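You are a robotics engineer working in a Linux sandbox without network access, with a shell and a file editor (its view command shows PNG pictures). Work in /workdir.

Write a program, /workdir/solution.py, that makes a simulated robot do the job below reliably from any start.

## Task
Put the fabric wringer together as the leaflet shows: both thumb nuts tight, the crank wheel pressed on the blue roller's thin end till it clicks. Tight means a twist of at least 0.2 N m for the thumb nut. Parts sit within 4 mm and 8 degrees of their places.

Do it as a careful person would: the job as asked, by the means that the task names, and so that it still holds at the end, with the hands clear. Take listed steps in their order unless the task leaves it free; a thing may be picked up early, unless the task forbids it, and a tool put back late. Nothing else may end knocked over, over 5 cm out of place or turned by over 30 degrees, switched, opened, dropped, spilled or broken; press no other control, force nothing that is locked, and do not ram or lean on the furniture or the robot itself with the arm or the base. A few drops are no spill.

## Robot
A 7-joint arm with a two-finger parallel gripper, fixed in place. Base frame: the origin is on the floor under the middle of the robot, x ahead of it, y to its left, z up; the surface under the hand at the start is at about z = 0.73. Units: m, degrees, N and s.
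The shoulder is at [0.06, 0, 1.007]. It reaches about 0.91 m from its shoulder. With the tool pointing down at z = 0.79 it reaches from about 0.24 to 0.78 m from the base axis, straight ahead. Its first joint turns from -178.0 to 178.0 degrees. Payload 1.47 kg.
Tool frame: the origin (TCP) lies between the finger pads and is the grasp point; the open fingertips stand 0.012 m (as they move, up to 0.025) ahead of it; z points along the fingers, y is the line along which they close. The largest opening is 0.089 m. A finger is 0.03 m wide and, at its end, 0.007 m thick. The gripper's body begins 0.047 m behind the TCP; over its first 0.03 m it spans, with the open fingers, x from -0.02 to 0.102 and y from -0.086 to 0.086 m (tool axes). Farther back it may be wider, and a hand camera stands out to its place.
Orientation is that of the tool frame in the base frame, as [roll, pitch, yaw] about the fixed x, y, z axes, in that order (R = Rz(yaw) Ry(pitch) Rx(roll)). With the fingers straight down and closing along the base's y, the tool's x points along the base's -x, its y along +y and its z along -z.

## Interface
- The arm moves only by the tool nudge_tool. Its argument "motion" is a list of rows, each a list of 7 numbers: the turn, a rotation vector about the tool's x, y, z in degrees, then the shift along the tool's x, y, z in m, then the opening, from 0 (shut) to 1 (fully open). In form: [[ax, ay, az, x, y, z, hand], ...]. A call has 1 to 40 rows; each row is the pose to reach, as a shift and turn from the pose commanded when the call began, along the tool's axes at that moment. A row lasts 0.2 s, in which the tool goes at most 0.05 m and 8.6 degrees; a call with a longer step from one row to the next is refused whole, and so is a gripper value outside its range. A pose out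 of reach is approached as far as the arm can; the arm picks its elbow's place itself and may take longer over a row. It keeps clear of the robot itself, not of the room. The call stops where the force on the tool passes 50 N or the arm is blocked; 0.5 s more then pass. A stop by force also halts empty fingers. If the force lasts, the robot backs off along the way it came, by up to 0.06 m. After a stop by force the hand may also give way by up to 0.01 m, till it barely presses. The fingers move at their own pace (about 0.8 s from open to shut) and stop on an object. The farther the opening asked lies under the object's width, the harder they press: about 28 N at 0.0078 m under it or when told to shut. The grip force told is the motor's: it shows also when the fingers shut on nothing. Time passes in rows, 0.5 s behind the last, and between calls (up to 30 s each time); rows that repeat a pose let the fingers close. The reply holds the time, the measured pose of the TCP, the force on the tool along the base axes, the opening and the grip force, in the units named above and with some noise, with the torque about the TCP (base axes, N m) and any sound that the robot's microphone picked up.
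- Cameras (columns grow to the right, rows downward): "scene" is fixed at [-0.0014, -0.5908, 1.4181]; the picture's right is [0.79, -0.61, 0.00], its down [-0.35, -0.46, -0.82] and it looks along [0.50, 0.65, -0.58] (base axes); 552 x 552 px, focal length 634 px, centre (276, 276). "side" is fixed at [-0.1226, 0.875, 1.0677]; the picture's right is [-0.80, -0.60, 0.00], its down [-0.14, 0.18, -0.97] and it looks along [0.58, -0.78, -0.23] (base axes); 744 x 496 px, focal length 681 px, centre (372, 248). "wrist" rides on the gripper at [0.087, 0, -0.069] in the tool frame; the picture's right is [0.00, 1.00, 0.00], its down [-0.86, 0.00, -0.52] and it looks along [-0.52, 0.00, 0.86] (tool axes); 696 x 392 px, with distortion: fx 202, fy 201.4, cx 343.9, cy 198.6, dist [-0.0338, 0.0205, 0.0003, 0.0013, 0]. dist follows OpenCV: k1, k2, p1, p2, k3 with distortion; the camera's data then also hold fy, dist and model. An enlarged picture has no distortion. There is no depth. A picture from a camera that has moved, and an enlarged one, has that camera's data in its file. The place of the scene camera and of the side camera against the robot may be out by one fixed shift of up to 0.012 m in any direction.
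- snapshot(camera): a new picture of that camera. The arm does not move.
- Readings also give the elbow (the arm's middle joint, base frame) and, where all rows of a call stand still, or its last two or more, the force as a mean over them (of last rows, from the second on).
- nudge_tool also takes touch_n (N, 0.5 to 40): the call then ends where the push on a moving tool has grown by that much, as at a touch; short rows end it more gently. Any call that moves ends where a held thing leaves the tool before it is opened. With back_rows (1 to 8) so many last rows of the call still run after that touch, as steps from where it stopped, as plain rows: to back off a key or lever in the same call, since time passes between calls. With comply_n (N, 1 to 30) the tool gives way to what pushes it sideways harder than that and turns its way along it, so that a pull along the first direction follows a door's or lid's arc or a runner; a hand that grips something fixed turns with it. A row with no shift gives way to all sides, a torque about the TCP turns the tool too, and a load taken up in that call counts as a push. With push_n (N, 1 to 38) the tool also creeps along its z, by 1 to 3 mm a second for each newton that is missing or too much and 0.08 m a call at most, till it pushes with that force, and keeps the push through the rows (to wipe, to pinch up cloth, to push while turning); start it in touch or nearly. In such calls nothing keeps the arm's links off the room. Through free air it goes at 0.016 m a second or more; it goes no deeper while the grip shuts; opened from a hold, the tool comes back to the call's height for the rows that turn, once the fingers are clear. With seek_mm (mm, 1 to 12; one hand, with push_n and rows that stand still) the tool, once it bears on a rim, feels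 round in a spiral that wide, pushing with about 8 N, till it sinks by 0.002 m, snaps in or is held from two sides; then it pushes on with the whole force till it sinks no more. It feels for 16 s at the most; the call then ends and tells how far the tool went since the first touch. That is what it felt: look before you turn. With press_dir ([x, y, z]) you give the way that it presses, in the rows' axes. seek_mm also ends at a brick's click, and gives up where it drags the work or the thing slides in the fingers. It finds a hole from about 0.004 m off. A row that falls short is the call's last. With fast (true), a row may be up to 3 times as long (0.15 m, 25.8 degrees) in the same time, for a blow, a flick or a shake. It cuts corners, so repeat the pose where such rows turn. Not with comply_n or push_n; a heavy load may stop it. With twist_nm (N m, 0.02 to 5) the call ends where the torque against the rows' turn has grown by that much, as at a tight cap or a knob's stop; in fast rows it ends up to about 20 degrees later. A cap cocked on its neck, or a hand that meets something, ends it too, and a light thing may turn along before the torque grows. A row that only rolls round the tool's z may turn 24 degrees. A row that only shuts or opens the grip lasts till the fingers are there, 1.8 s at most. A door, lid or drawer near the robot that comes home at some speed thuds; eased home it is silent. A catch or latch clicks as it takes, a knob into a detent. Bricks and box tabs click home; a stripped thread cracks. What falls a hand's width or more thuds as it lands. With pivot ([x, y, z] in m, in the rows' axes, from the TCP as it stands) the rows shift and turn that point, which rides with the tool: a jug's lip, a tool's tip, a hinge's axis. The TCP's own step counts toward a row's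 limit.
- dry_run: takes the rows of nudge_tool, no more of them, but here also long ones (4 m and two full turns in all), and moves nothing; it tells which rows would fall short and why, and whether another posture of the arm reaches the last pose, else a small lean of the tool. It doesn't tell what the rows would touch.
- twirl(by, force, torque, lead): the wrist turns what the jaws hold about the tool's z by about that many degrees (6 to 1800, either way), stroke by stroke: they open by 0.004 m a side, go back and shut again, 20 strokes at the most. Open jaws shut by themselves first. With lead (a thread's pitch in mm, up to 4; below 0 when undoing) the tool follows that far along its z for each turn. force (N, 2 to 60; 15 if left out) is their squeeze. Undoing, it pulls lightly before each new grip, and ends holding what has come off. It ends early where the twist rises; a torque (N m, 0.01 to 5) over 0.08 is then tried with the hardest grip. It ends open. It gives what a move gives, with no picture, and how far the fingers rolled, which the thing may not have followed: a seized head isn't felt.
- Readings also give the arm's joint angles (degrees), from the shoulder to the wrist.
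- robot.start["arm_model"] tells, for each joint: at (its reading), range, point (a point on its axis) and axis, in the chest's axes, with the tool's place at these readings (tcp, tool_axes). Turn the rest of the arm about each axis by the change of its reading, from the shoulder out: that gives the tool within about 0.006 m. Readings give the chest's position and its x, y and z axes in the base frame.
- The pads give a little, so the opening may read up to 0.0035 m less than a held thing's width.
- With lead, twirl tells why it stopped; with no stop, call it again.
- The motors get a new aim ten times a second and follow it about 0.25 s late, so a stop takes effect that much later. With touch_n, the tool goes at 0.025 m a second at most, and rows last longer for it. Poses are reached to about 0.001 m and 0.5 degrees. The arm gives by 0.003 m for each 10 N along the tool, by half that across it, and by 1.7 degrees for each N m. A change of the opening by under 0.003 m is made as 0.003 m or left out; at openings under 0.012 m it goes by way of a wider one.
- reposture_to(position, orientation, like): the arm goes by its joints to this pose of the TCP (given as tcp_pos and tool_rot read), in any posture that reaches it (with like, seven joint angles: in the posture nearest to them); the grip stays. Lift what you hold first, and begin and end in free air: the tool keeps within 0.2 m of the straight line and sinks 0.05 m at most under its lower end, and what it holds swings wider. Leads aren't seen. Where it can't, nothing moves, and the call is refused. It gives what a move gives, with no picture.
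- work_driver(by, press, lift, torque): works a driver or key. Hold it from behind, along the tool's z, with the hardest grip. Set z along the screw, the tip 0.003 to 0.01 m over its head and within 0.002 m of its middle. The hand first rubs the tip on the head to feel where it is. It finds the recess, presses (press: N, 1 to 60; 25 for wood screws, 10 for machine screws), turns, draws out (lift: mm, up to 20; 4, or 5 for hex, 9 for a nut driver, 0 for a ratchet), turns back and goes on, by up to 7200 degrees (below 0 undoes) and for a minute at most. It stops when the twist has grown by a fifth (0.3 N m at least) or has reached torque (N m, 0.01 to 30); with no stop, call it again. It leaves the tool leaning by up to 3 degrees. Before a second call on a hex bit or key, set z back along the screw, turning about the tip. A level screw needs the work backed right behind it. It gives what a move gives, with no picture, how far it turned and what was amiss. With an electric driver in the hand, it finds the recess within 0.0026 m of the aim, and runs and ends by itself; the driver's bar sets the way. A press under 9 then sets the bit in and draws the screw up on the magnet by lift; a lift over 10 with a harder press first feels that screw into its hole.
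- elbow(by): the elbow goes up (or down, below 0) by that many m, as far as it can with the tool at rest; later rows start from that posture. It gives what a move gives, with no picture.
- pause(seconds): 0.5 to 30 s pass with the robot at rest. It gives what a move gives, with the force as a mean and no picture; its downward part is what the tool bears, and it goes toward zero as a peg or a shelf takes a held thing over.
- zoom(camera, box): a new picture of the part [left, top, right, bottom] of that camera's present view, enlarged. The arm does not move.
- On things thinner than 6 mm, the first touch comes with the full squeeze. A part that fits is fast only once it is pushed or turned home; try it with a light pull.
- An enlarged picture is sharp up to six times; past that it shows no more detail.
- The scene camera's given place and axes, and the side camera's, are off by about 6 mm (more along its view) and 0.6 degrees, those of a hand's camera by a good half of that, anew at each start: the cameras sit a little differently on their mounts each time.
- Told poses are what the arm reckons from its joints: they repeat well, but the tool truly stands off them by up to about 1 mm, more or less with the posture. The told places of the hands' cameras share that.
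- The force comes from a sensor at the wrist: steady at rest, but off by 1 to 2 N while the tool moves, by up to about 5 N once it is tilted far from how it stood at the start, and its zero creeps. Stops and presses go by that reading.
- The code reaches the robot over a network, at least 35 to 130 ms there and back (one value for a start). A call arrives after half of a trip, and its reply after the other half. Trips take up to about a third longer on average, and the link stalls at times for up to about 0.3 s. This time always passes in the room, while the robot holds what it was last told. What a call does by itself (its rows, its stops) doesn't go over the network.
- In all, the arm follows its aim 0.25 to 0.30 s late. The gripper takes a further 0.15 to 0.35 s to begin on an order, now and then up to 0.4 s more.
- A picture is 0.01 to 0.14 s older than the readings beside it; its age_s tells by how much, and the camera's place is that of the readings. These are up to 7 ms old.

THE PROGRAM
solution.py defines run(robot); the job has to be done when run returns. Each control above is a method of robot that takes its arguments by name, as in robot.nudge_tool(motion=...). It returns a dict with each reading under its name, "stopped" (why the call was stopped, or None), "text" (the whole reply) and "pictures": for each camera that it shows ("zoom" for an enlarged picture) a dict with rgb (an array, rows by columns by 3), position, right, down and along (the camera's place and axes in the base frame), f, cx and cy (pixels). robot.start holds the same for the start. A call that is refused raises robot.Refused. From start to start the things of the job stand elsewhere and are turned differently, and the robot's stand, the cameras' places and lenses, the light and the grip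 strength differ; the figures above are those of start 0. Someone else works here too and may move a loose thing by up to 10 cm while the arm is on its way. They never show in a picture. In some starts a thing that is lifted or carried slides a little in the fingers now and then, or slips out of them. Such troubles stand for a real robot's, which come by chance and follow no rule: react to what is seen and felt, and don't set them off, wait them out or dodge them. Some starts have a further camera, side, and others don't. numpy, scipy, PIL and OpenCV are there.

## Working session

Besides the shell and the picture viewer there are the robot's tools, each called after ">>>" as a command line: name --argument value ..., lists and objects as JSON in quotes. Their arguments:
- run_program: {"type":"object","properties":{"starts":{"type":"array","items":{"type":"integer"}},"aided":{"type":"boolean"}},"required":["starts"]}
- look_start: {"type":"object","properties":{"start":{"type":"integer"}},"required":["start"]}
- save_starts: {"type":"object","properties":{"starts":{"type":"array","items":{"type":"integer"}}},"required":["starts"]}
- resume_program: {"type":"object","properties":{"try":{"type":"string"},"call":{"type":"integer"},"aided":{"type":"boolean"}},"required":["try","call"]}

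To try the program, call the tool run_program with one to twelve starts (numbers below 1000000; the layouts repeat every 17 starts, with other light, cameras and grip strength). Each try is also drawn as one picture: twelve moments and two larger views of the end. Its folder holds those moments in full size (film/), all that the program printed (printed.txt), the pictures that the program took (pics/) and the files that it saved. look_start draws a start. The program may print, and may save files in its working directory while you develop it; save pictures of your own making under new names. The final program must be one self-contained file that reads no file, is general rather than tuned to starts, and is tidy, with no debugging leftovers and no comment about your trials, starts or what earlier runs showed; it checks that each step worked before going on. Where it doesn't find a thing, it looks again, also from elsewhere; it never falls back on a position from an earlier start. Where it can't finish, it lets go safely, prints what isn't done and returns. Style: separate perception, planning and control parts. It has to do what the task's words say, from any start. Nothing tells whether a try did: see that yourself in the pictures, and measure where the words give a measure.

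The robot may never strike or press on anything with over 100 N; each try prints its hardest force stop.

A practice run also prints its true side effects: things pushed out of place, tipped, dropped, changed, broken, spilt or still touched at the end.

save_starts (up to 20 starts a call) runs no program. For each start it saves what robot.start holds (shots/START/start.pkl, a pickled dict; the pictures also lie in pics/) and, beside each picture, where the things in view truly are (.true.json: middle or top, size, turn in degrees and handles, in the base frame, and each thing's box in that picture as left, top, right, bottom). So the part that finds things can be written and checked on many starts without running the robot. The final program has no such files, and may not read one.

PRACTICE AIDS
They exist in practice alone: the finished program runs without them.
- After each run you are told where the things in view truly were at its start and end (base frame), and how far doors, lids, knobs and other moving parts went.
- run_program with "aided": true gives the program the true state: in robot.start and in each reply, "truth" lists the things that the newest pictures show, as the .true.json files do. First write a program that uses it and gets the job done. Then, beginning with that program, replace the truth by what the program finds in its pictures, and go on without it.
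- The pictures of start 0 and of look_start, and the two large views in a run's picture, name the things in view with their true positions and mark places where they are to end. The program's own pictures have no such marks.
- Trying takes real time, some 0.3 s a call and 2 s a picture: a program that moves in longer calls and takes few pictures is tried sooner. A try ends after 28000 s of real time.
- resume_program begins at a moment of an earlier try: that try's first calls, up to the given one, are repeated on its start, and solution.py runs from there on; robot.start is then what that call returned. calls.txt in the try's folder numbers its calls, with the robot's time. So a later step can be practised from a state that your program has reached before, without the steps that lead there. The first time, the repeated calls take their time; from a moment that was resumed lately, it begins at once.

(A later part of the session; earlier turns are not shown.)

```bash
cd /workdir && cat src/00_head* src/10_geom* src/20_parts*
```

```text
"""Assembles the fabric wringer in the order of its leaflet.

Sections: geometry (poses, solids, the parts' drawings), perception (cameras, finding and
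fitting parts), planning (arm model, clearance, choice of grips), control (moves and guarded
moves) and the job itself.  Lengths are in metres unless a table says millimetres.
"""
import copy
import functools
import itertools
import math

import cv2
import numpy as np
from scipy import ndimage
from scipy.spatial.transform import Rotation

MM = 0.001
X, Y, Z = np.eye(3)


# ======================================================================================
# Geometry
# ======================================================================================

def turn(axis, degrees):
    """Rotation matrix about an axis."""
    x, y, z = unit(axis)
    cross = np.array([[0, -z, y], [z, 0, -x], [-y, x, 0]])
    angle = math.radians(degrees)
    return np.eye(3) + math.sin(angle) * cross + (1 - math.cos(angle)) * cross @ cross


def unit(v):
    v = np.asarray(v, float)
    return v / max(np.linalg.norm(v), 1e-12)


def pose(position=(0, 0, 0), rotation=None):
    """4 x 4 pose from a position and a rotation matrix."""
    result = np.eye(4)
    result[:3, 3] = position
    if rotation is not None:
        result[:3, :3] = rotation
    return result


def squared(matrix):
    """The rotation matrix nearest to a rounded one."""
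    u, _, v = np.linalg.svd(matrix)
    return u @ v


def spin(axis, degrees):
    """Pose that only turns."""
    return pose(rotation=turn(axis, degrees))


def inverse(p):
    return pose(-p[:3, :3].T @ p[:3, 3], p[:3, :3].T)


def apply(p, points):
    return np.asarray(points, float) @ p[:3, :3].T + p[:3, 3]


def shifted(p, offset):
    """The pose moved by an offset along the base axes."""
    return pose(p[:3, 3] + offset, p[:3, :3])


def twist(values):
    """Small pose from a shift (m) and a rotation vector (radians)."""
    angle = np.linalg.norm(values[3:])
    return pose(values[:3], turn(values[3:], math.degrees(angle)) if angle > 0 else None)


def rotation_vector(rotation):
    return Rotation.from_matrix(rotation).as_rotvec(degrees=True)


def angle_between(a, b):
    return math.degrees(math.acos(np.clip(unit(a) @ unit(b), -1, 1)))


def heading(v):
    return math.degrees(math.atan2(v[1], v[0]))


def wrap(degrees):
    return (degrees + 180) % 360 - 180


def gap_between(a, b):
    """Distance (m) and angle (degrees) between two poses."""
    return (np.linalg.norm(a[:3, 3] - b[:3, 3]),
            np.linalg.norm(rotation_vector(a[:3, :3].T @ b[:3, :3])))


def aligning(a, b):
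    """The least rotation that takes direction a to direction b."""
    axis = np.cross(a, b)
    if np.linalg.norm(axis) < 1e-9:
        axis = np.cross(a, X if abs(unit(a)[0]) < 0.9 else Y)
    return turn(axis, angle_between(a, b))


def between(waypoints, stride, swing):
    """Poses along straight pieces through the waypoints, at most a stride and a swing apart."""
    poses = [waypoints[0]]
    for a, b in zip(waypoints, waypoints[1:]):
        distance, angle = gap_between(a, b)
        count = max(1, math.ceil(max(distance / stride, angle / swing) - 1e-6))
        axis = rotation_vector(a[:3, :3].T @ b[:3, :3])
        poses += [pose(a[:3, 3] + (b[:3, 3] - a[:3, 3]) * s, a[:3, :3] @ turn(axis, angle * s))
                  for s in np.arange(1, count + 1) / count]
    return poses


def downward(yaw):
    """Tool rotation with the fingers straight down and the hand camera toward that heading."""
    return turn(Z, yaw) @ turn(X, 180)


class Solid:
    """A body made of boxes and of cylinders along its z, with flat marks drawn on it.

    All in millimetres: a box is (x0, x1, y0, y1, z0, z1), a cylinder (x, y, radius, z0, z1),
    a line two points, a ring (x, y, radius, z).  Plain boxes and cylinders take up room but
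    have no edges worth looking for.  Of a ribbed body only the outline and the marks count.
    """

    def __init__(self, boxes=(), cylinders=(), lines=(), rings=(), plain_boxes=(),
                 plain_cylinders=(), ribbed=False):
        self.ribbed = ribbed
        corners = np.array([*boxes, *plain_boxes], float).reshape(-1, 3, 2) * MM
        self.low, self.high = corners.min(axis=2), corners.max(axis=2)
        self.cylinders = np.array([*cylinders, *plain_cylinders], float).reshape(-1, 5) * MM
        self.cylinders[:, 3:].sort(axis=1)
        self.edged_boxes, self.edged_cylinders = len(boxes), len(cylinders)
        self.lines = np.array(lines, float).reshape(-1, 2, 3) * MM
        self.rings = np.array(rings, float).reshape(-1, 4) * MM
        c = self.cylinders
        lows = np.vstack([self.low, np.c_[c[:, :2] - c[:, 2:3], c[:, 3]]])
        highs = np.vstack([self.high, np.c_[c[:, :2] + c[:, 2:3], c[:, 4]]])
        self.bounds = np.array([lows.min(axis=0), highs.max(axis=0)])
        self.middle = self.bounds.mean(axis=0)
        self.radius = np.linalg.norm(self.bounds[1] - self.middle)
        self.corners = np.array(list(itertools.product(*self.bounds.T)))
        circle = np.array([turn(Z, a)[0] for a in range(0, 360, 20)])
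        self.hulls = [np.array(list(itertools.product(*box))) for box in corners]
        self.hulls += [np.vstack([circle * r + (x, y, z) for z in ends]) for x, y, r, *ends in c]

    def cast(self, eye, rays):
        """Depth along each ray to the first face that it hits, and a code for that face."""
        depth = np.full(len(rays), np.inf)
        face = np.full(len(rays), -1)
        rays = np.where(np.abs(rays) < 1e-12, 1e-12, rays)
        for low, high in zip(self.low, self.high):
            a, b = (low - eye) / rays, (high - eye) / rays
            near = np.minimum(a, b)
            enter = near.max(axis=1)
            hit = (enter < np.maximum(a, b).min(axis=1)) & (enter > 0) & (enter < depth)
            depth[hit], face[hit] = enter[hit], near[hit].argmax(axis=1)
        flat = (rays[:, :2] ** 2).sum(axis=1)
        for x, y, radius, z0, z1 in self.cylinders:
            offset = eye[:2] - (x, y)
            half = rays[:, :2] @ offset / flat
            square = half ** 2 - (offset @ offset - radius ** 2) / flat
            root = np.sqrt(np.maximum(square, 0))
            a, b = (z0 - eye[2]) / rays[:, 2], (z1 - eye[2]) / rays[:, 2]
            side, cap = -half - root, np.minimum(a, b)
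            enter = np.maximum(side, cap)
            hit = ((square > 0) & (enter < np.minimum(root - half, np.maximum(a, b)))
                   & (enter > 0) & (enter < depth))
            depth[hit], face[hit] = enter[hit], np.where(side > cap, 3, 2)[hit]
        return depth, face

    def distance(self, points):
        """Signed distance of each point from the body."""
        best = np.full(len(points), np.inf)
        for low, high in zip(self.low, self.high):
            out = np.maximum(low - points, points - high)
            best = np.minimum(best, np.linalg.norm(np.maximum(out, 0), axis=1)
                              + np.minimum(out.max(axis=1), 0))
        for x, y, radius, z0, z1 in self.cylinders:
            a = np.hypot(points[:, 0] - x, points[:, 1] - y) - radius
            b = np.maximum(z0 - points[:, 2], points[:, 2] - z1)
            best = np.minimum(best, np.hypot(np.maximum(a, 0), np.maximum(b, 0))
                              + np.minimum(np.maximum(a, b), 0))
        return best

    def edges(self, eye, step):
        """Points and tangents of the edges seen from the eye, and which are on the outline."""
        segments, circles = [(a, b, True) for a, b in self.lines], [(*r, True) for r in self.rings]
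        for low, high in zip(self.low[:self.edged_boxes], self.high):
            for axis, (a, b) in itertools.product(range(3), itertools.product((0, 1), repeat=2)):
                start = np.where(np.roll([0, a, b], axis), high, low)
                segments.append((start, np.where(np.arange(3) == axis, high, start), False))
        for x, y, radius, z0, z1 in self.cylinders[:self.edged_cylinders]:
            circles += [(x, y, radius, z0, False), (x, y, radius, z1, False)]
            away = math.hypot(eye[0] - x, eye[1] - y)
            for sign in (-1, 1) if away > radius else ():
                a = math.atan2(eye[1] - y, eye[0] - x) + sign * math.acos(radius / away)
                at = (x + radius * math.cos(a), y + radius * math.sin(a))
                segments.append((np.array([*at, z0]), np.array([*at, z1]), False))
        points, tangents, marks = [], [], []
        for a, b, mark in segments:
            count = max(1, round(np.linalg.norm(b - a) / step))
            points.append(a + np.outer((np.arange(count) + 0.5) / count, b - a))
            tangents.append(np.tile(unit(b - a), (count, 1)))
            marks.append(np.full(count, mark))
        for x, y, radius, z, mark in circles:
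            count = max(12, round(2 * math.pi * radius / step))
            a = np.arange(count) * 2 * math.pi / count
            points.append(np.c_[x + radius * np.cos(a), y + radius * np.sin(a), np.full(count, z)])
            tangents.append(np.c_[-np.sin(a), np.cos(a), np.zeros(count)])
            marks.append(np.full(count, mark))
        points, tangents, marks = np.vstack(points), np.vstack(tangents), np.concatenate(marks)

        # An edge shows where the rays just to either side of it end on different faces.
        rays = points - eye
        length = np.linalg.norm(rays, axis=1)
        side = np.cross(rays, tangents)
        side *= 0.004 * MM / (np.linalg.norm(side, axis=1, keepdims=True) + 1e-12)
        (left, left_face), (right, right_face) = (
            self.cast(eye, (rays + s) / length[:, None]) for s in (side, -side))
        outline = np.isinf(left) | np.isinf(right)
        stepped = np.abs(np.minimum(left, 9) - np.minimum(right, 9)) > MM
        differ = outline if self.ribbed else stepped | (left_face != right_face)
        seen = (np.minimum(left, right) > length - 0.8 * MM) & (marks | differ)
        return points[seen], tangents[seen], outline[seen]

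    def skin(self, step):
        """Points spread over the surface."""
        def steps(a, b):
            return np.linspace(a, b, max(2, math.ceil((b - a) / step) + 1))

        points = []
        for low, high in zip(self.low, self.high):
            grid = np.stack(np.meshgrid(*map(steps, low, high)), axis=-1).reshape(-1, 3)
            points.append(grid[(np.isclose(grid, low) | np.isclose(grid, high)).any(axis=1)])
        for x, y, radius, z0, z1 in self.cylinders:
            loops = [(radius, z) for z in steps(z0, z1)]
            loops += [(r, z) for r in steps(0, radius)[:-1] for z in (z0, z1)]
            for r, z in loops:
                a = steps(0, 2 * math.pi * r)[1:] / max(r, 1e-9)
                points.append(np.c_[x + r * np.cos(a), y + r * np.sin(a), np.full(len(a), z)])
        points = np.vstack(points)
        return points[self.distance(points) > -0.2 * MM]


# ======================================================================================
# The parts and the hand, drawn in millimetres
# ======================================================================================

ENDS = (1, -1)
UPRIGHT, LYING, HALF_TURN, END_FOR_END = np.eye(4), spin(Y, 90), spin(Z, 180), spin(X, 180)
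FULL_OPENING = 0.0888
MAT = 9 * MM  # how thick the mat is on which the parts are laid out
BASE_PLATE = (-121, 121, -58, 58, 0, 13)
ARROWS = [pair for e in ENDS for pair in itertools.combinations(
    [(39.7, e * 36.5, 14.3), (39.7, e * 55.4, 14.3), (90, e * 46, 14.3)], 2)]
THIN_END = (0, 0, 5, 118.5, 137.5)


def frame_solid(*boxes):
    """Origin under the base's middle, x along the rollers toward the red arrows."""
    boxes = list(boxes)
    for e, s in itertools.product(ENDS, ENDS):
        cheek = (e * 98.2, e * 111.5)
        boxes += [(*cheek, s * 8.3, s * 26.6, 14, 134), (*cheek, s * 26.6, s * 56.8, 14, 64.5),
                  (*cheek, s * 26.6, s * 38.4, 64.5, 75.6), (*cheek, s * 52.4, s * 56.8, 64.5, 75.5),
                  (e * 30.3, e * 81.2, s * 29.3, s * 32.1, 14, 18.6)]
    for e in ENDS:
        boxes += [(e * 94.1, e * 115.6, -15.8, 15.8, 14, 27.3),
                  (e * 81.2, e * 84, -32.1, 32.1, 14, 18.6)]
    studs = [(e * 105, e * 17.5, 3, 134, 158.8) for e in ENDS]
    return Solid(boxes, studs, ARROWS, plain_boxes=[BASE_PLATE])


def slider_solid(*peg):
    """A bearing or a pressure block: a core that runs in a cheek's slot, between two flanges."""
    flanges = [(e * 7.85, e * 10.35, -14.8, 14.8, 0, 18) for e in ENDS]
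    return Solid([*flanges, (-7.85, 7.85, -7.1, 7.1, 0, 18)], peg)


def roller_solid(*thin_end):
    collars = [(0, 0, 11, e * 86.1, e * 90.6) for e in ENDS]
    return Solid(cylinders=[(0, 0, 18, -74.7, 74.7), (0, 0, 7, -118.5, 118.5), *collars, *thin_end])


def fingertip(opening):
    """How far the fingertips stand ahead of the TCP: the fingers swing on arcs."""
    return math.sqrt(0.055 ** 2 - (0.035465 - (FULL_OPENING - opening) / 2) ** 2) - 0.030


def skew(width, opening):
    """By how many degrees a bar of some width is askew when it holds the fingers that far open."""
    angles = np.radians(np.arange(25))
    return np.interp(opening, width / np.cos(angles) + 30 * MM * np.tan(angles), np.degrees(angles))


@functools.lru_cache
def hand_solid(opening):
    """The room that the gripper and its camera take up, in the tool frame."""
    half, tip = opening / 2 / MM, fingertip(opening) / MM
    boxes = [(-25, 25, -50, 50, -70, -47), (-37.5, 37.5, -50, 50, -154, -70),
             (-55, -31, -17, 17, -121, -84), (72, 98, -22, 22, -103, -69),
             (98, 107, -22, 22, -97, -80), (35, 84, -22, 22, -128, -98)]
    for e in ENDS:
        boxes += [(-15, 15, e * half, e * (half + 7), tip - 39, tip),
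                  (-11, 11, e * (half + 7), e * (half + 12), tip - 39, tip - 8),
                  (-18, 18, e * (half + 5), e * (half + 18), tip - 54, tip - 39),
                  (-18, 18, e * 30, e * max(half + 33, 55), -99, tip - 54)]
    return Solid(plain_boxes=boxes, plain_cylinders=[(0, 0, 37.5, -154, -200)])


@functools.lru_cache
def hand_skin(opening):
    fine, coarse = (hand_solid(opening).skin(step * MM) for step in (2.5, 6))
    return np.vstack([fine[fine[:, 2] > fingertip(opening) - 0.02], coarse])


class Kind:
    """A sort of part.

    across: its width between the fingers.  rests: the ways in which it may lie on a table, the
    usual one first.  likenesses: the turns after which it is as good as before.  patch: for a
    long part, the length, width and height of its coloured top.  mark: what tells its ends apart.
    cradle: what it is laid out on.  room: the space to keep clear of, if more than the solid.
    """

    def __init__(self, name, solid, colour, across, rests, likenesses=(), patch=None, mark=None,
                 cradle=None, room=None):
        self.name, self.solid, self.colour, self.across = name, solid, colour, across * MM
        self.mark, self.cradle, self.room = mark, cradle, room or solid
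        hull = np.vstack(self.room.hulls)
        self.rests = [shifted(rest, -Z * apply(rest, hull)[:, 2].min()) for rest in rests]
        self.round = not len(solid.low)
        self.reversible = bool(likenesses)
        self.likenesses = [like @ spin(Z, roll) for like in (UPRIGHT, *likenesses)
                           for roll in range(0, 360, 10 if self.round else 360)]
        self.patch = None if patch is None else np.array(patch) * MM
        self.skin = self.room.skin(6 * MM)


def cradle_solid(half_length, height):
    chocks = [(e * (half_length - 18), e * half_length, -22, 22, 0, height) for e in ENDS]
    return Solid(plain_boxes=[(-half_length, half_length, -26, 26, 0, 6), *chocks])


FRAME = Kind("frame", frame_solid(), "green", 14, [UPRIGHT], patch=(242, 116, 14),
             mark=Solid(lines=ARROWS, plain_boxes=[BASE_PLATE]))
BAR_SEAT = pose(134 * MM * Z)
CAPPED_FRAME = Kind("frame", frame_solid((-121, 121, -28, 28, 134, 146)), "green", 14, [UPRIGHT])
PAN_RIM = [pair for e in ENDS for pair in (((-75, e * 27.5, 16), (75, e * 27.5, 16)),
                                           ((e * 79, -23, 16), (e * 79, 23, 16)))]
PAN = Kind("drip pan", Solid(lines=PAN_RIM, plain_boxes=[(-79.5, 79.5, -27.7, 27.7, 0, 16)]),
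           "steel", 56, [UPRIGHT], [HALF_TURN], patch=(159, 55, 16))
BAR = Kind("top bar", Solid([(-121, 121, -28, 28, 0, 12)],
                            rings=[(e * 105, e * 17.5, 3.8, 12) for e in ENDS]),
           "wood", 56, [UPRIGHT], [HALF_TURN], patch=(242, 56, 12))
BLUE_ROLLER = Kind("blue roller", roller_solid(THIN_END), "blue", 35.6, [LYING],
                   patch=(150, 36, 25), mark=Solid(cylinders=[THIN_END]),
                   cradle=cradle_solid(112, 34))
WHITE_ROLLER = Kind("white roller", roller_solid(), "white", 35.6, [LYING], [END_FOR_END],
                    patch=(150, 36, 25), cradle=cradle_solid(112, 34))
ROD_ENDS = [(0, 0, r, e * a, e * b) for e in ENDS for r, a, b in ((6, 95, 115.5), (8.7, 115.5, 121))]
ROD = Kind("guide rod", Solid(cylinders=ROD_ENDS, plain_cylinders=[(0, 0, 6, -115.5, 115.5)]),
           "steel", 11.6, [LYING], [END_FOR_END], patch=(242, 12, 18), cradle=cradle_solid(86, 26))
BEARING = Kind("bearing", slider_solid(), "brass", 21, [UPRIGHT, LYING, spin(X, 90)], [HALF_TURN])
BLOCK = Kind("pressure block", slider_solid((0, 0, 3.85, 18, 26)), "black", 21,
             [UPRIGHT, LYING, spin(X, 90), spin(X, 145), spin(Y, 130)], [HALF_TURN])
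SPRING = Kind("spring", Solid(cylinders=[(0, 0, 6.65, 1.2, 18.8)],
                              rings=[(0, 0, 4.6, z) for z in (1.2, 18.8)], ribbed=True),
              "red", 13.6, [UPRIGHT, LYING], [shifted(END_FOR_END, 20 * MM * Z)],
              room=Solid(plain_cylinders=[(0, 0, 6.8, 0, 20)]))
NUT = Kind("thumb nut", Solid(cylinders=[(0, 0, 13.7, 4.8, 14.9), (0, 0, 7, 0, 4.8)],
                              rings=[(0, 0, 3.2, z) for z in (0, 14.9)]), "brass", 28,
           [spin(Y, tilt) for tilt in (0, 35, 60, 90, 180)])
WHEEL = Kind("crank wheel", Solid(cylinders=[(0, 0, 27.3, 19.2, 30.8), (0, 0, 13.75, 0, 19.2)]),
             "red", 55.6, [spin(Y, tilt) for tilt in (0, 55)],
             room=Solid(plain_cylinders=[(0, 0, 27.8, 19.2, 56), (0, 0, 13.75, 0, 19.2)]))
LONG_KINDS = [PAN, BAR, BLUE_ROLLER, WHITE_ROLLER, ROD]
SMALL_KINDS = [WHEEL, BEARING, NUT, BLOCK, SPRING]
```

```bash
cd /workdir && cat src/30_view* src/32_find*
```

```text
# ======================================================================================
# Perception
# ======================================================================================

class Camera:
    """A pinhole camera; eye is its pose, with x to the picture's right and y down."""

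    def __init__(self, eye, focal, centre, size):
        self.eye, self.focal = eye, focal
        self.centre, self.size = np.array(centre, float), np.array(size, int)

    def pixels(self, in_camera):
        return self.centre + self.focal * in_camera[..., :2] / np.maximum(in_camera[..., 2:], MM)

    def project(self, points):
        return self.pixels(apply(inverse(self.eye), points))

    def level(self, height):
        """Homography from the level plane at that height to the array of pixels."""
        lens = np.diag([self.focal, self.focal, 1.0])
        lens[:2, 2] = self.centre - 0.5
        return lens @ (inverse(self.eye) @ pose(height * Z))[:3, [0, 1, 3]]

    def ground(self, column, row, height):
        """The point at that height which shows at a pixel."""
        x, y, w = np.linalg.solve(self.level(height), [column, row, 1])
        return np.array([x / w, y / w, height])

    def scale(self, point):
        """Pixels per metre at a point."""
        return self.focal / max(apply(inverse(self.eye), point)[2], 0.02)

    def shows(self, pixels, border=4):
        return ((pixels > border) & (pixels < self.size - border)).all(axis=-1)

    def window(self, point, radius, size):
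        """A camera in the same place that shows only the surroundings of a point."""
        ray = point - self.eye[:3, 3]
        eye = pose(self.eye[:3, 3], aligning(self.eye[:3, 2], ray) @ self.eye[:3, :3])
        return Camera(eye, size / 2 / radius * np.linalg.norm(ray), [size / 2] * 2, [size] * 2)

    def redraw(self, image, camera, height):
        """What another camera would see of this one's image, were all in it at that height."""
        homography = camera.level(height) @ np.linalg.inv(self.level(height))
        return cv2.warpPerspective(image, homography, tuple(camera.size))

    def silhouette(self, *bodies):
        """Mask of the pixels that these (solid, pose) pairs cover."""
        mask = np.zeros(self.size[::-1], np.uint8)
        for solid, where in bodies:
            to_camera = inverse(self.eye) @ where
            for hull in solid.hulls:
                points = apply(to_camera, hull)
                if points[:, 2].min() > 0.01:
                    corners = ((self.pixels(points) - 0.5) * 8).astype(np.int32)
                    cv2.fillConvexPoly(mask, cv2.convexHull(corners), 1, shift=3)
        return mask


def ramp(values, low, high):
    return np.clip((values - low) / (high - low), 0, 1)


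class View(Camera):
    """A picture without distortion.

    mount corrects the place that is told for its camera.  balance is the table's colour in an
    earlier picture, which stands in when this one shows too little of the table.
    """

    def __init__(self, picture, mount=np.eye(4), balance=None):
        self.rgb = np.asarray(picture["rgb"])
        axes = squared(np.array([picture["right"], picture["down"], picture["along"]]).T)
        self.told = pose(picture["position"], axes)
        super().__init__(self.told @ inverse(mount), picture["f"], (picture["cx"], picture["cy"]),
                         self.rgb.shape[1::-1])
        self.tones = cv2.GaussianBlur(np.log(self.rgb.astype(np.float32) + 25), (0, 0), 0.9)
        self.smooth = cv2.GaussianBlur(self.rgb, (0, 0), 0.8)
        red, green, blue = np.log(self.smooth.astype(np.float32) + 8).transpose(2, 0, 1)
        self.hues = warm, cold, _ = np.array([red - green, blue - green, green])
        beige = (np.abs(warm - 0.15) < 0.2) & (np.abs(cold + 0.4) < 0.28) & (green > 4.2)
        if balance is None or beige.mean() > 0.35:
            balance = np.median(self.hues[:, beige | (not beige.any())], axis=1)
        self.balance = balance

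    def colours(self):
        """How much each pixel looks like each material, judged against the table's own colour."""
        warm, cold, light = self.hues - self.balance[:, None, None]
        around = cv2.resize(ndimage.median_filter(light[::12, ::12], 9), tuple(self.size))
        glint = ramp(light - np.maximum(around, 0), 0.15, 0.3) * (self.smooth[..., 0] > 245)
        plain = ramp(np.abs(warm), 0.25, 0.17)
        grey = plain * ramp(cold, 0.04, 0.11) * ramp(cold, 0.42, 0.34)
        return {
            "green": ramp(warm, -0.13, -0.25) * ramp(cold, 0.35, 0.25),
            "red": ramp(warm, 0.3, 0.5),
            "blue": ramp(cold, 0.25, 0.38) * ramp(light, -0.2, -0.4),
            "brass": np.maximum(ramp(cold, -0.28, -0.48) * ramp(warm, 0.6, 0.45), glint),
            "black": plain * ramp(light - np.maximum(around, -0.3), -0.45, -0.75)
                     * ramp(cold, -0.3, -0.1),
            "steel": grey * ramp(light, -1.3, -1.0),
            "white": grey * ramp(light, -0.35, -0.05),
            "wood": ramp(warm - cold, 0.05, 0.15) * ramp(cold, -0.5, -0.4) * ramp(warm, 0.4, 0.3)
                    * ramp(light, -0.6, -0.35),
            "table": ramp(np.hypot(warm, cold), 0.25, 0.15) * ramp(light, -0.8, -0.55),
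        }

    def layers(self):
        return np.dstack([self.tones, 0.3 * self.colours["red"].astype(np.float32)])

    def find_edges(self, pixels, normals, reach, by_red):
        """Offset along each normal of the likeliest edge within reach, and its contrast.

        by_red: the points at which only a change from red to not red counts.
        """
        offsets = np.arange(-reach - 1.5, reach + 1.6, 0.5)
        tangents = normals[:, ::-1] * (1, -1)
        line = pixels[:, None] + offsets[:, None] * normals[:, None] - 0.5
        profile = np.mean([cv2.remap(self.layers, (line + k * tangents[:, None]).astype(np.float32),
                                     None, cv2.INTER_LINEAR, borderMode=cv2.BORDER_REPLICATE)
                           for k in (-1.5, 0, 1.5)], axis=0)
        profile *= np.where(by_red[:, None, None], (0, 0, 0, 1), (1, 1, 1, 0))
        slope = np.linalg.norm(profile[:, 4:] - profile[:, :-4], axis=2)
        before, here, after = slope[:, :-2], slope[:, 1:-1], slope[:, 2:]
        offsets = offsets[3:-3]
        merit = np.where((here >= after) & (here > before),
                         np.sqrt(here) * np.exp(-(offsets / reach) ** 2), 0)
        best = np.arange(len(pixels)), merit.argmax(axis=1)
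        bend = np.minimum(before[best] - 2 * here[best] + after[best], -1e-9)
        return (offsets[best[1]] + np.clip(0.25 * (before[best] - after[best]) / bend, -0.5, 0.5),
                np.where(merit[best] > 0, here[best], 0))


class Unknown:
    """A pose to be measured: a guess, and how far off it may be (mm and degrees, own axes)."""

    def __init__(self, guess, spread):
        self.guess = guess
        self.spread = np.array(spread, float) * np.repeat([MM, math.radians(1)], 3)
        self.deviation = np.zeros(6)

    @property
    def pose(self):
        return self.guess @ twist(self.deviation * self.spread)


class Sighting:
    """A solid in a view.  The chain of poses, known or not, leads from the camera to the solid."""

    def __init__(self, view, solid, *chain, screens=()):
        self.view, self.solid, self.chain, self.screens = view, solid, chain, screens
        self.sample()

    @classmethod
    def of(cls, view, solid, *chain, **options):
        """A sighting whose chain starts at the base frame."""
        return cls(view, solid, inverse(view.eye), *chain, **options)

    def links(self):
        poses = [link.pose if isinstance(link, Unknown) else link for link in self.chain]
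        return list(itertools.accumulate(poses, np.matmul))

    def sample(self):
        """Picks the edge points that are in the picture and not behind one of the screens."""
        to_camera = self.links()[-1]
        self.scale = self.view.focal / max(apply(to_camera, self.solid.middle)[2], 0.05)
        step = max(3 / self.scale, self.solid.radius / 60)
        points, tangents, outline = self.solid.edges(inverse(to_camera)[:3, 3], step)
        in_camera = apply(to_camera, points)
        pixels = self.view.pixels(in_camera)
        rays = in_camera / np.linalg.norm(in_camera, axis=1, keepdims=True)
        keep = (self.view.shows(pixels) & (in_camera[:, 2] > 0.02)
                & (np.abs((tangents @ to_camera[:3, :3].T * rays).sum(axis=1)) < 0.97))
        for solid, where in self.screens:
            local = inverse(where) @ self.view.eye
            depth = solid.cast(local[:3, 3], rays[keep] @ local[:3, :3].T)[0]
            keep[keep] = depth > np.linalg.norm(in_camera[keep], axis=1) - 1.0 * MM
        self.share = keep.sum() / max(len(keep), 1)
        self.points, self.tangents, self.outline = points[keep], tangents[keep], outline[keep]
        self.by_red = self.outline & self.solid.ribbed

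    def trace(self):
        """Camera-frame points, pixels and picture normals of the edge points."""
        to_camera = self.links()[-1]
        points = apply(to_camera, self.points)
        pixels = self.view.pixels(points)
        along = self.view.pixels(apply(to_camera, self.points + 0.1 * MM * self.tangents)) - pixels
        along /= np.linalg.norm(along, axis=1, keepdims=True) + 1e-12
        return points, pixels, along[:, ::-1] * (-1, 1)

    def equations(self, unknowns, reach):
        """How the unknowns move each edge point, how far it has to go, and its weight."""
        points, pixels, normals = self.trace()
        reach = min(max(2.0, reach * self.scale), 45)
        offsets, contrast = self.view.find_edges(pixels, normals, reach, self.by_red)
        slant = (normals * points[:, :2]).sum(axis=1) / points[:, 2]
        pull = self.view.focal * np.c_[normals, -slant] / points[:, 2:]
        rows = np.zeros((len(points), len(unknowns), 6))
        for link, to_camera in zip(self.chain, self.links()):
            if isinstance(link, Unknown):
                local, lever = pull @ to_camera[:3, :3], apply(inverse(to_camera), points)
                rows[:, unknowns.index(link)] = np.c_[local, np.cross(lever, local)] * link.spread
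        return (rows.reshape(len(points), -1) / reach, offsets / reach,
                np.clip(contrast / 0.15, 0, 1) ** 2)

    def support(self):
        """The share of its edges that the picture shows, among those of the worst direction."""
        if len(self.points) < 12:
            return 0.0
        _, pixels, normals = self.trace()
        slack = max(1.2, (1.2 if self.solid.ribbed else 0.6) * MM * self.scale)
        offsets, contrast = self.view.find_edges(pixels, normals, 2 * slack, self.by_red)
        found = np.clip(contrast / 0.1, 0, 1) * (np.abs(offsets) < slack)
        directions = np.linalg.eigh(normals.T @ normals)[1]
        weights = (normals @ directions).T ** 4 * (1 + self.outline)
        return float((weights @ found / (weights.sum(axis=1) + 1)).min())


def fit(sightings, reach):
    """Moves the unknown poses till the solids' edges lie on the pictures' edges."""
    unknowns = list({id(link): link for s in sightings for link in s.chain
                     if isinstance(link, Unknown)}.values())
    finest = (2.0 if sightings[0].solid.ribbed else 0.6) * MM
    for stage, span in enumerate(np.geomspace(reach, min(reach, finest), 6)):
        if stage == 3:
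            for sighting in sightings:
                sighting.sample()
        blocks = [s.equations(unknowns, span) for s in sightings if len(s.points) > 3]
        if not blocks:
            return
        rows, offsets, trust = (np.concatenate(part) for part in zip(*blocks))
        deviations = np.concatenate([u.deviation for u in unknowns])
        change = np.zeros(len(deviations))
        for _ in range(6):
            weights = 2 * trust / (1 + ((offsets - rows @ change) / 0.35) ** 2) ** 2
            change = np.linalg.solve(rows.T @ (rows * weights[:, None]) + np.eye(len(change)),
                                     rows.T @ (weights * offsets) - deviations)
        for unknown, step in zip(unknowns, change.reshape(-1, 6)):
            unknown.deviation = unknown.deviation + step


class Item:
    """A part that has been seen somewhere, and how sure that is."""

    def __init__(self, kind, where, merit=1.0):
        self.kind, self.pose, self.merit = kind, where, merit
        self.share, self.seen_closely = 1.0, False

    @property
    def body(self):
        return self.kind.solid, self.pose

    @property
    def middle(self):
        return apply(self.pose, self.kind.solid.middle)

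    def anchor(self):
        """A level pose at its middle, with x along its length."""
        return pose(self.middle, turn(Z, heading(self.pose[:3, 2 if self.kind.round else 0])))

    def surroundings(self, margin):
        """The corners of a box around it."""
        solid = self.kind.solid
        return apply(self.pose, solid.corners + margin * np.sign(solid.corners - solid.middle))

    def nearest_likeness(self, other):
        """Of the poses that look just like its own, the one turned least from another pose."""
        same = max((self.pose @ like for like in self.kind.likenesses),
                   key=lambda p: np.trace(p[:3, :3].T @ other[:3, :3]))
        if self.kind.round:
            return pose(same[:3, 3], aligning(other[:3, 2], same[:3, 2]) @ other[:3, :3])
        return same

    def clashes(self, other):
        """Whether the two can't both be there."""
        return min(a.kind.solid.distance(apply(inverse(a.pose), [b.middle]))[0]
                   for a, b in ((self, other), (other, self))) < 7 * MM


def refine(item, views, spread, reach, screens=None):
    """The item fitted to the views; spread is along the base axes, x turned to its length.

    The last view is trusted; the others may be a little off, across the line to the last one.
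    """
    anchor = item.anchor()
    unknown, held = Unknown(anchor, spread), inverse(anchor) @ item.pose
    sightings = []
    for view, hiding in zip(views, screens or [()] * len(views)):
        line = spin(Z, heading((view.eye - views[-1].eye)[:3, 3]))
        slack = [] if view is views[-1] else [Unknown(line, (0, 0.8, 0.3, 0, 0, 0)), inverse(line)]
        sightings.append(Sighting.of(view, item.kind.solid, *slack, unknown, held, screens=hiding))
    fit(sightings, reach)
    support = np.average([s.support() for s in sightings], 0, [s.share + 1e-6 for s in sightings])
    item = Item(item.kind, unknown.pose @ held, support)
    item.share = max(s.share for s in sightings)
    return item


def peaks(image, floor, gap, most):
    """Column and row of the highest spots of an image."""
    tops = np.argwhere((image > floor) & (image == ndimage.maximum_filter(image, 2 * gap + 1)))
    found = []
    for top in sorted(tops, key=lambda at: -image[tuple(at)]):
        if all(np.abs(top[::-1] - other).max() > gap for other in found):
            found.append(top[::-1])
    return found[:most]


def overhead(centre, yaw, span, grain):
    """A camera far above a point, whose pixels are squares of that grain on the table."""
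    size = round(span / grain)
    return Camera(pose(centre + 10 * Z, downward(yaw)), 10 / grain, [size / 2] * 2, [size] * 2)


def stamp(mask, rim):
    """Weights that give the mean of an image within a mask less the mean just around it."""
    around = cv2.dilate(mask, np.ones((2 * rim + 3,) * 2)) - cv2.dilate(mask, np.ones((3, 3)))
    return (mask / max(mask.sum(), 1) - around / max(around.sum(), 1)).astype(np.float32)


def long_guesses(view, kind, colour, centre, span):
    """Poses at which a patch of the part's colour, length and width shows around a centre."""
    grain = 2.5 * MM
    length, width, height = kind.patch
    centre = centre + height * Z
    colour = cv2.GaussianBlur(colour, (0, 0), max(0.3, 0.4 * grain * view.scale(centre)))
    inner = 2 * np.round(kind.patch[:2] / grain / 2).astype(int) + 1
    found = []
    for yaw in range(0, 180, 3):
        camera = overhead(centre, yaw, span, grain)
        top = view.redraw(colour, camera, centre[2])
        within, outer = (cv2.boxFilter(top, -1, tuple(s), normalize=False)
                         for s in (inner, inner + 8))
        match = within / inner.prod() - (outer - within) / ((inner + 8).prod() - inner.prod())
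        for _ in range(3):
            _, merit, _, (column, row) = cv2.minMaxLoc(match)
            found.append((merit, pose(camera.ground(column, row, centre[2]), turn(Z, yaw))))
            cv2.rectangle(match, (column - inner[0], row - inner[1] - 3),
                          (column + inner[0], row + inner[1] + 3), 0, -1)
    best = []
    for merit, where in sorted(found, key=lambda f: -f[0]):
        offsets = [np.abs(apply(inverse(other), where[:3, 3])) for other in best]
        if merit > 0.25 and all(x > 0.6 * length or y > width + 0.01 for x, y, _ in offsets):
            best.append(where)
    rest = pose(rotation=kind.rests[0][:3, :3]) if kind.round else pose(-height * Z)
    flips = [UPRIGHT] if kind.reversible else [UPRIGHT, HALF_TURN]
    return [slid @ flip @ rest for where in best[:4] for flip in flips
            for slid in slides(view, kind, colour, where, rest)]


def slides(view, kind, colour, where, rest):
    """A long part's guess moved along its length, where a patch of colour places it worst."""
    if kind is not FRAME:
        return [where @ pose(slide * MM * X) for slide in (0, -7, 7)]
    options = [where @ pose(slide * MM * X) for slide in range(-48, 49, 6)]
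    return [max(options, key=lambda at: colour_match(view, Item(kind, at @ rest), colour))]


def small_guesses(view, kind, colour, spot, height):
    """The resting poses near a spot whose silhouettes match the coloured pixels best."""
    size, margin = 72, 12
    camera = view.window(spot, 1.2 * kind.solid.radius + 12 * MM, size)
    blur = 0.4 * view.scale(spot) / camera.scale(spot)
    patch = view.redraw(cv2.GaussianBlur(colour, (0, 0), max(0.3, blur)), camera, spot[2])
    found = []
    for rest in kind.rests:
        level = abs(rest[2, 2]) > 0.99
        matches = []
        for yaw in range(0, 180 if level else 360, 400 if level and kind.round else 12):
            where = pose(height * Z, turn(Z, yaw)) @ rest
            middle = apply(where, kind.solid.middle)
            where = shifted(where, camera.ground(*camera.centre - 0.5, middle[2]) - middle)
            mask = camera.silhouette((kind.solid, where))[margin:-margin, margin:-margin]
            _, merit, _, at = cv2.minMaxLoc(cv2.matchTemplate(patch, stamp(mask, 2), cv2.TM_CCORR))
            moved = camera.ground(*(camera.centre - 0.5 + at - margin), middle[2])
            matches.append((merit, shifted(where, moved - apply(where, kind.solid.middle))))
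        found.append(max(matches, key=lambda m: m[0]))
    floor = max(0.3, 0.85 * max(merit for merit, _ in found))
    return [where for merit, where in found if merit > floor]


def colour_match(view, item, colour):
    """How much more of its colour the item's silhouette has than what lies just around it."""
    solid = item.kind.solid
    if item.kind.patch is not None and item.kind.round:
        solid = Solid(cylinders=[max(solid.cylinders / MM, key=lambda c: c[2] * (c[4] - c[3]))])
    rim = max(2, round(2.5 * MM * view.scale(item.middle)))
    return float((stamp(view.silhouette((solid, item.pose)), rim) * colour).sum())


def find(view, kinds, centre, span, known=(), hints=()):
    """What may be parts of these kinds on the surface around a centre; some may be the same thing.

    known: bodies that are already accounted for and may hide things.  hints: items to try too.
    """
    taken = cv2.dilate(view.silhouette(*known), np.ones((3, 3)))
    found = []
    for kind in kinds:
        colour = view.colours[kind.colour] * (1 - taken)
        if kind.patch is not None:
            guesses = long_guesses(view, kind, colour, centre, span)
            spread, reach = (5, 5, 6 if kind is FRAME else 2, 0, 0, 3), 7 * MM
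        else:
            guesses = [where for spot in colour_spots(view, kind, colour, centre, span)
                       for where in small_guesses(view, kind, colour, spot, centre[2])]
            spread, reach = (3, 3, 3, 3, 3, 8), 2.5 * MM
        for where in guesses + [hint.pose for hint in hints if hint.kind is kind]:
            item = refine(Item(kind, where), [view], spread, reach, [known])
            item.merit = math.sqrt(item.merit * item.share * max(0, colour_match(view, item, colour)))
            if kind.mark:
                mark = Sighting.of(view, kind.mark, item.pose, screens=known)
                item.merit *= 0.7 + 0.3 * (mark.support() if mark.share > 0.5 else 0.5)
            elif kind.patch is None and where[2, 2] < 0.99:
                item.merit *= 0.93
            found.append(item)
    return found


def colour_spots(view, kind, colour, centre, span):
    """Places on the table with a spot of the part's colour and about its size."""
    grain, height = 2 * MM, centre[2] + kind.solid.middle[2]
    camera = overhead(centre, 0, span, grain)
    radius = 0.5 * kind.solid.radius / grain
    blur = max(0.3, 0.4 * grain * view.scale(centre))
    top, table = (view.redraw(cv2.GaussianBlur(c, (0, 0), blur), camera, height)
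                  for c in (colour, view.colours["table"]))
    spots = cv2.GaussianBlur(top, (0, 0), 0.8 * radius) - cv2.GaussianBlur(top, (0, 0), 3 * radius)
    spots *= cv2.GaussianBlur(table, (0, 0), 3 * radius) > 0.15
    return [camera.ground(*at, height) for at in peaks(spots, 0.2, round(2 * radius), 8)]


def sifted(items, floor=0.4):
    """The likely items, best first, less those that clash with a better one."""
    kept = []
    for item in sorted(items, key=lambda i: -i.merit):
        if item.merit > floor and not any(item.clashes(other) for other in kept):
            kept.append(item)
    return kept
```

```bash
cd /workdir && cat src/34_measure* src/40_kin*
```

```text
def depths(item, view):
    """The poses, higher and lower, at which an item would look about the same in a view."""
    ray = view.eye[:3, 3] - item.middle
    return [shifted(item.pose, ray / ray[2] * rise * MM) for rise in (0, -9, -4, 6, 14)]


def variations(item):
    """Poses around an item's: gloss and shadows mislead, and a long part may be propped up."""
    if item.kind in SMALL_KINDS:
        flipped = item.anchor() @ HALF_TURN @ inverse(item.anchor()) @ item.pose
        return [shifted(start, distance * MM * turn(Z, yaw) @ X) for distance in (3.5, 7)
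                for start in (item.pose, flipped) for yaw in range(0, 360, 60)]
    anchor, rolls = item.anchor(), (0,) if item.kind.round else (0, -18, 18)
    return [anchor @ spin(Y, pitch) @ spin(X, roll) @ inverse(anchor) @ item.pose
            for roll in rolls for pitch in (-6, 6, -13, 13, 0)]


def locate(item, views, screens, height):
    """What truly lies about where an item was seen, from close views of it; or None."""
    small, best = item.kind in SMALL_KINDS, None
    kinds = [k for k in SMALL_KINDS if k.colour == item.kind.colour] if small else [item.kind]
    centre, span = item.middle * (1, 1, 0) + height * Z, 2 * item.kind.solid.radius + 0.06
    guesses = [(guess, view) for view, hiding in zip(views, screens)
               for guess in find(view, kinds, centre, span, hiding, [item])
               if guess.merit > 0.4 and np.linalg.norm(guess.middle - item.middle) < 0.03]
    guesses.sort(key=lambda pair: -pair[0].merit)

    def improve(kind, starts, spread):
        nonlocal best
        for start in starts:
            if best is None or best.merit < 0.82:
                seen = refine(Item(kind, start), views, spread, (3 if small else 6) * MM, screens)
                seen.merit *= np.mean([min(1, 0.3 + coloured_share(view, seen, hiding))
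                                       for view, hiding in zip(views, screens)])
                if best is None or seen.merit > best.merit + 0.03:
                    best = seen

    if not guesses:
        return None
    for guess, view in guesses[:6]:
        improve(guess.kind, depths(guess, view), (3, 3, 3, 4, 4, 8) if small else (5, 5, 4, 0, 0, 3))
    improve(best.kind, variations(best), (3, 3, 3, 8, 8, 8) if small else (6, 6, 8, 4, 4, 3))
    return settled(best, views, screens, height) if best.merit > 0.35 else None


def settled(item, views, screens, height):
    """A part fitted again as lying flat on the mat or the table, if that is about how it lies."""
    down = item.pose[:3, :3].T @ -Z
    flat = down * (1, 1, 0) if item.kind.round and abs(down[2]) < 0.7 else np.round(down)
    if angle_between(down, flat) > (9 if item.kind in SMALL_KINDS else 2) or np.abs(flat).sum() > 1.5:
        return item
    rotation = item.pose[:3, :3] @ aligning(flat, down)
    level = pose(item.middle - rotation @ item.kind.solid.middle, rotation)
    sunk = height - apply(level, item.kind.skin)[:, 2].min()
    if item.kind in SMALL_KINDS and sunk > MAT / 2:
        sunk -= MAT
    resting = abs(sunk) < (3.5 if item.kind in SMALL_KINDS else 5) * MM
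    ray = views[-1].eye[:3, 3] - item.middle
    guess = Item(item.kind, shifted(level, sunk * resting * ray / ray[2]))
    found = refine(guess, views, (2, 2, 0 if resting else 2, 0, 0, 5), 2 * MM, screens)
    return Item(item.kind, found.pose, item.merit)


def coloured_share(view, item, screens):
    """How much of what ought to show of an item has its colour."""
    inner = cv2.erode(view.silhouette(item.body), np.ones((3, 3)))
    pixels = np.argwhere(inner)
    pixels = pixels[::1 + len(pixels) // 3000]
    rays = np.c_[(pixels[:, ::-1] + 0.5 - view.centre) / view.focal, np.ones(len(pixels))]
    depths = []
    for solid, where in [item.body, *screens]:
        local = inverse(where) @ view.eye
        depths.append(solid.cast(local[:3, 3], rays @ local[:3, :3].T)[0])
    shown = pixels[np.isfinite(depths[0]) & (np.argmin(depths, axis=0) == 0)]
    return float(view.colours[item.kind.colour][tuple(shown.T)].sum() / max(len(shown), 1))


def recognise(item, view, screens, spread):
    """An item that may be partly hidden, fitted to a view and judged by edges and colour."""
    seen = refine(item, [view], spread, 3 * MM, [screens])
    seen.merit = math.sqrt(seen.merit * coloured_share(view, seen, screens))
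    return seen


def in_fingers(view, load, tool, screens, spread, start=(0, 0, 0)):
    """A held part fitted to a view, in the tool frame, from a start shifted in x, z and tilt."""
    pads = pose((fingertip(load.kind.across) - 5 * MM) * Z)
    x, z, tilt = start
    unknown = Unknown(pads @ pose((x * MM, 0, z * MM), turn(Y, tilt)), spread)
    sighting = Sighting.of(view, load.kind.solid, tool, unknown, inverse(pads) @ load.pose,
                           screens=screens)
    fit([sighting], 3 * MM)
    return Item(load.kind, unknown.pose @ inverse(pads) @ load.pose, sighting.support())


class Hold:
    """How a part lay in the fingers when they had just closed, for telling later if it has slid.

    At that moment its height is known.  Later, one picture shows well that it has slid, but
    hardly whether along the fingers or across them.
    """

    RESTING, STEADY = (2.5, 0.6, 0.2, 0.3, 0.3, 1), (0.15, 0.3, 0.1, 0, 0, 0.2)
    FREE = (3, 0.3, 3, 0.3, 4, 0.3)

    def __init__(self, load, view, tool, screens):
        self.load = in_fingers(view, load, tool, screens, self.RESTING)
        self.looks = [self.load, in_fingers(view, self.load, tool, screens, self.FREE)]

    def review(self, view, tool, screens):
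        """The part as it lies in the fingers now, and whether it had better be gripped anew.

        Of a long part only the slide along its length counts: its end lies under the camera, and
        the rest is felt.  The pan mirrors too much for a picture to tell even that.
        """
        steady = [in_fingers(view, look, tool, screens, self.STEADY) for look in self.looks]
        merit = max(seen.merit for seen in steady)
        if merit < 0.8 and self.load.kind is not PAN:
            starts = itertools.product((0, 4, -4), (0, 4, -4), (0, -6, 6))
            free = max((in_fingers(view, self.load, tool, screens, self.FREE, s) for s in starts),
                       key=lambda seen: round(seen.merit, 1))
            if free.merit > merit + 0.15:
                if free.kind in LONG_KINDS:
                    slide = (free.middle - self.load.middle) * X
                    return Item(free.kind, shifted(self.load.pose, slide), free.merit), False
                if min(self._seeming_slide(view, tool, screens, look, free)
                       for look in self.looks) > 1.3 * MM:
                    return free, True
        return steady[0], False

    @staticmethod
    def _seeming_slide(view, tool, screens, before, after):
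        """How far the part's edges have moved as the camera sees them."""
        sighting = Sighting.of(view, before.kind.solid, tool @ before.pose, screens=screens)
        points, pixels, normals = sighting.trace()
        moved = view.project(apply(tool @ after.pose, sighting.points)) - pixels
        return (np.abs((moved * normals).sum(axis=1)) * points[:, 2] / view.focal).max(initial=0)


def frames_near(view, frame):
    """Poses around a former one at which the frame's green shows best, whatever is fitted in it."""
    rim = [(x, e * 50, 14) for e in ENDS for x in range(-90, 31, 12)]
    rim += [(a * 105, e * y, z) for a in ENDS for e in ENDS for y, z in ((33, 75), (45, 64))] * 2
    around = [(x, e * 70, 0) for e in ENDS for x in range(-110, 111, 22)]
    around += [(e * 135, y, 0) for e in ENDS for y in (-50, -30, 30, 50)]
    weights = np.r_[np.full(len(rim), 1 / len(rim)), np.full(len(around), -0.6 / len(around))]
    green = cv2.GaussianBlur(view.colours["green"], (0, 0), 3 * MM * view.scale(frame[:3, 3]))
    shifts = np.array(list(itertools.product(*[range(-120, 121, 5)] * 2, [0]))) * MM
    found = []
    for yaw in range(-45, 46, 3):
        turned = frame @ spin(Z, yaw)
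        pixels = view.project(apply(turned, np.array(rim + around) * MM) + shifts[:, None])
        merits = cv2.remap(green, pixels.astype(np.float32), None, cv2.INTER_LINEAR) @ weights
        found.append((merits.max(), shifted(turned, shifts[merits.argmax()])))
    best = [where for _, where in sorted(found, key=lambda f: -f[0])[:3]]
    return [where @ pose(slide * MM * X) for where in best for slide in (0, -8, 8, -16, 16)]


def frames_under_bar(view, frame):
    """Poses around a former one at which the frame would stand under something like its top bar."""
    bars = long_guesses(view, BAR, view.colours["wood"], (frame @ BAR_SEAT)[:3, 3], 0.55)
    return [Item(BAR, bar).nearest_likeness(frame) @ inverse(BAR_SEAT) for bar in bars]


class HandCamera:
    """Takes enlarged pictures with the wrist camera and learns where it truly sits on the hand."""

    def __init__(self, robot, tool):
        self.robot = robot
        self.lens = View(robot.start["pictures"]["wrist"])
        self.told = inverse(tool) @ self.lens.told
        self.mount, self.balance = np.eye(4), None

    def at(self, tool):
        """The whole camera as it stands at a pose of the tool."""
        return Camera(tool @ self.told @ inverse(self.mount), self.lens.focal, self.lens.centre,
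                      self.lens.size)

    def look(self, tool, points):
        """An enlarged picture that holds the points, as far as the camera sees them."""
        size = self.lens.size
        pixels = np.clip(self.at(tool).project(points), 0, size)
        low, high = pixels.min(axis=0), pixels.max(axis=0)
        half = size / 2 * np.clip(((high - low + 6) / size).max(), 1 / 6, 0.999)
        middle = np.clip((low + high) / 2, half + 0.1, size - half - 0.1)
        box = np.concatenate([middle - half, middle + half])
        picture = self.robot.zoom(camera="wrist", box=box.tolist())["pictures"]["zoom"]
        view = View(picture, self.mount, self.balance)
        self.balance = view.balance
        return view

    def calibrate(self, looks, frame):
        """Learns the mount from (view, hand) pairs that show the frame; returns its pose."""
        mount = Unknown(np.eye(4), (4, 4, 4, 0.5, 0.5, 0.5))
        place = Unknown(frame, (6, 6, 4, 0, 0, 2))
        sightings = []
        for view, hand in looks:
            slack = Unknown(frame, (0.3, 0.3, 0.3, 0.03, 0.03, 0.03))
            sightings.append(Sighting(view, FRAME.solid, mount, inverse(view.told), slack,
                                      inverse(frame), place, screens=[hand]))
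        for reach in (9 * MM, 3 * MM):
            fit(sightings, reach)
        if min(sighting.support() for sighting in sightings) < 0.6:
            return None
        self.mount = mount.pose
        return place.pose

    def lower(self, distance):
        """Corrects the mount by a distance along the fingers."""
        eye = shifted(self.told @ inverse(self.mount), distance * Z)
        self.mount = inverse(eye) @ self.told


# ======================================================================================
# Planning
# ======================================================================================

class Kinematics:
    """The arm's joints: where they put the tool, and which angles reach a pose."""

    USUAL = np.array([0.0, 0.0, 0.0, 125.0, 0.0, 55.0, 0.0])
    STRAIN = np.array([0.0, 0.3, 1.0, 0.0, 0.25, 0.0, 0.1])
    NEAREST = 0.2
    MARGIN = np.array([10.0, 10.0, 10.0, 3.0, 12.0, 10.0, 8.0])

    def __init__(self, start):
        model = start["arm_model"]
        chest = pose(start["chest position"], np.array(start["chest axes"]).T)
        self.at = np.array(model["at"])
        self.limits = np.array(model["range"]).T + np.outer([1, -1], self.MARGIN)
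        self.points = apply(chest, model["point"])
        self.axes = np.array([unit(a) for a in model["axis"]]) @ chest[:3, :3].T
        self.tool = chest @ pose(model["tcp"], squared(np.array(model["tool_axes"]).T))
        self.shoulder = self.points[1]
        self.cross = np.array([np.cross(np.eye(3), a) for a in self.axes])

    def forward(self, joints):
        """Tool poses, joint points and joint axes for rows of joint angles."""
        angles = np.radians(np.atleast_2d(joints) - self.at)[..., None, None]
        steps = np.tile(np.eye(4), (len(angles), 7, 1, 1))
        steps[..., :3, :3] += (np.sin(angles) * self.cross
                               + (1 - np.cos(angles)) * (self.cross @ self.cross))
        steps[..., :3, 3] = self.points - np.einsum("njab,jb->nja", steps[..., :3, :3], self.points)
        for j in range(1, 7):
            steps[:, j] = steps[:, j - 1] @ steps[:, j]
        points = np.einsum("njab,jb->nja", steps[..., :3, :3], self.points) + steps[..., :3, 3]
        axes = np.einsum("njab,jb->nja", steps[..., :3, :3], self.axes)
        return steps[:, 6] @ self.tool, points, axes

    def solve(self, targets, seeds, rounds=30, relax=0.0):
        """Joint angles for each target from its seed, and whether they reach it."""
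        joints = np.array(seeds, float)
        for left in range(rounds, -1, -1):
            tools, points, axes = self.forward(joints)
            turns = targets[:, :3, :3] @ tools[:, :3, :3].transpose(0, 2, 1)
            error = np.c_[(targets - tools)[:, :3, 3], 0.3 * Rotation.from_matrix(turns).as_rotvec()]
            if left == 0:
                return joints, np.linalg.norm(error, axis=1) < 1.0 * MM
            columns = np.concatenate([np.cross(axes, tools[:, None, :3, 3] - points), 0.3 * axes], 2)
            drift = np.radians(self.USUAL - joints) * self.STRAIN * (relax if left > 8 else 0)
            error -= np.einsum("nja,nj->na", columns, drift)
            gram = columns.transpose(0, 2, 1) @ columns + 2e-4 * np.eye(6)
            step = np.degrees(drift + (columns @ np.linalg.solve(gram, error[..., None]))[..., 0])
            step /= np.maximum(1, np.abs(step).max(axis=1, keepdims=True) / 25)
            joints = np.clip(joints + step, *self.limits)

    def strain(self, joints):
        """How awkward a posture is: far from the usual one, near a limit or near a dead point."""
        room = np.minimum(joints - self.limits[0], self.limits[1] - joints)
        cramped = (np.maximum(0, 1 - room[..., [4, 6]] / 25) ** 2).sum(axis=-1)
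        cramped += np.maximum(0, 1 - room[..., 3] / 12) ** 2 / 2
        dead = np.maximum(0, 1 - joints[..., 5] / 22) ** 2
        return ((self.STRAIN * np.radians(joints - self.USUAL) ** 2).sum(axis=-1)
                + cramped + np.minimum(dead, 1.5))

    def postures(self, targets):
        """The least awkward posture for each target and its strain, infinite if out of reach."""
        targets = np.asarray(targets)
        variants = [(0, 0, 55), (0, 70, 55), (0, -70, 55), (0, 0, -25), (35, 0, 55), (-35, 0, 55)]
        seeds = np.tile(self.USUAL, (len(targets), len(variants), 1))
        seeds[:, :, [2, 4, 5]] = variants
        for target, rows in zip(targets, seeds):
            azimuth = heading(target[:3, 3] - 0.2 * target[:3, 2] - self.shoulder)
            rows[:, 0] = azimuth - rows[:, 2]
        tools = self.forward(seeds.reshape(-1, 7))[0]
        many = np.repeat(targets, len(variants), axis=0)
        between = tools[:, :3, :3].transpose(0, 2, 1) @ many[:, :3, :3]
        roll = np.arctan2(between[:, 1, 0] - between[:, 0, 1], between[:, 0, 0] + between[:, 1, 1])
        seeds = seeds.reshape(-1, 7)
        seeds[:, 6] = np.degrees(roll)
        joints, reached = self.solve(many, seeds, relax=0.3)
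        wrists = self.forward(joints)[1][:, 4] - self.shoulder
        reached &= (np.hypot(wrists[:, 0], wrists[:, 1]) > self.NEAREST) | (wrists[:, 2] > -0.005)
        strains = np.where(reached, self.strain(joints), np.inf).reshape(len(targets), -1)
        best = strains.argmin(axis=1) + np.arange(len(targets)) * len(variants)
        return joints[best], strains.min(axis=1)
```

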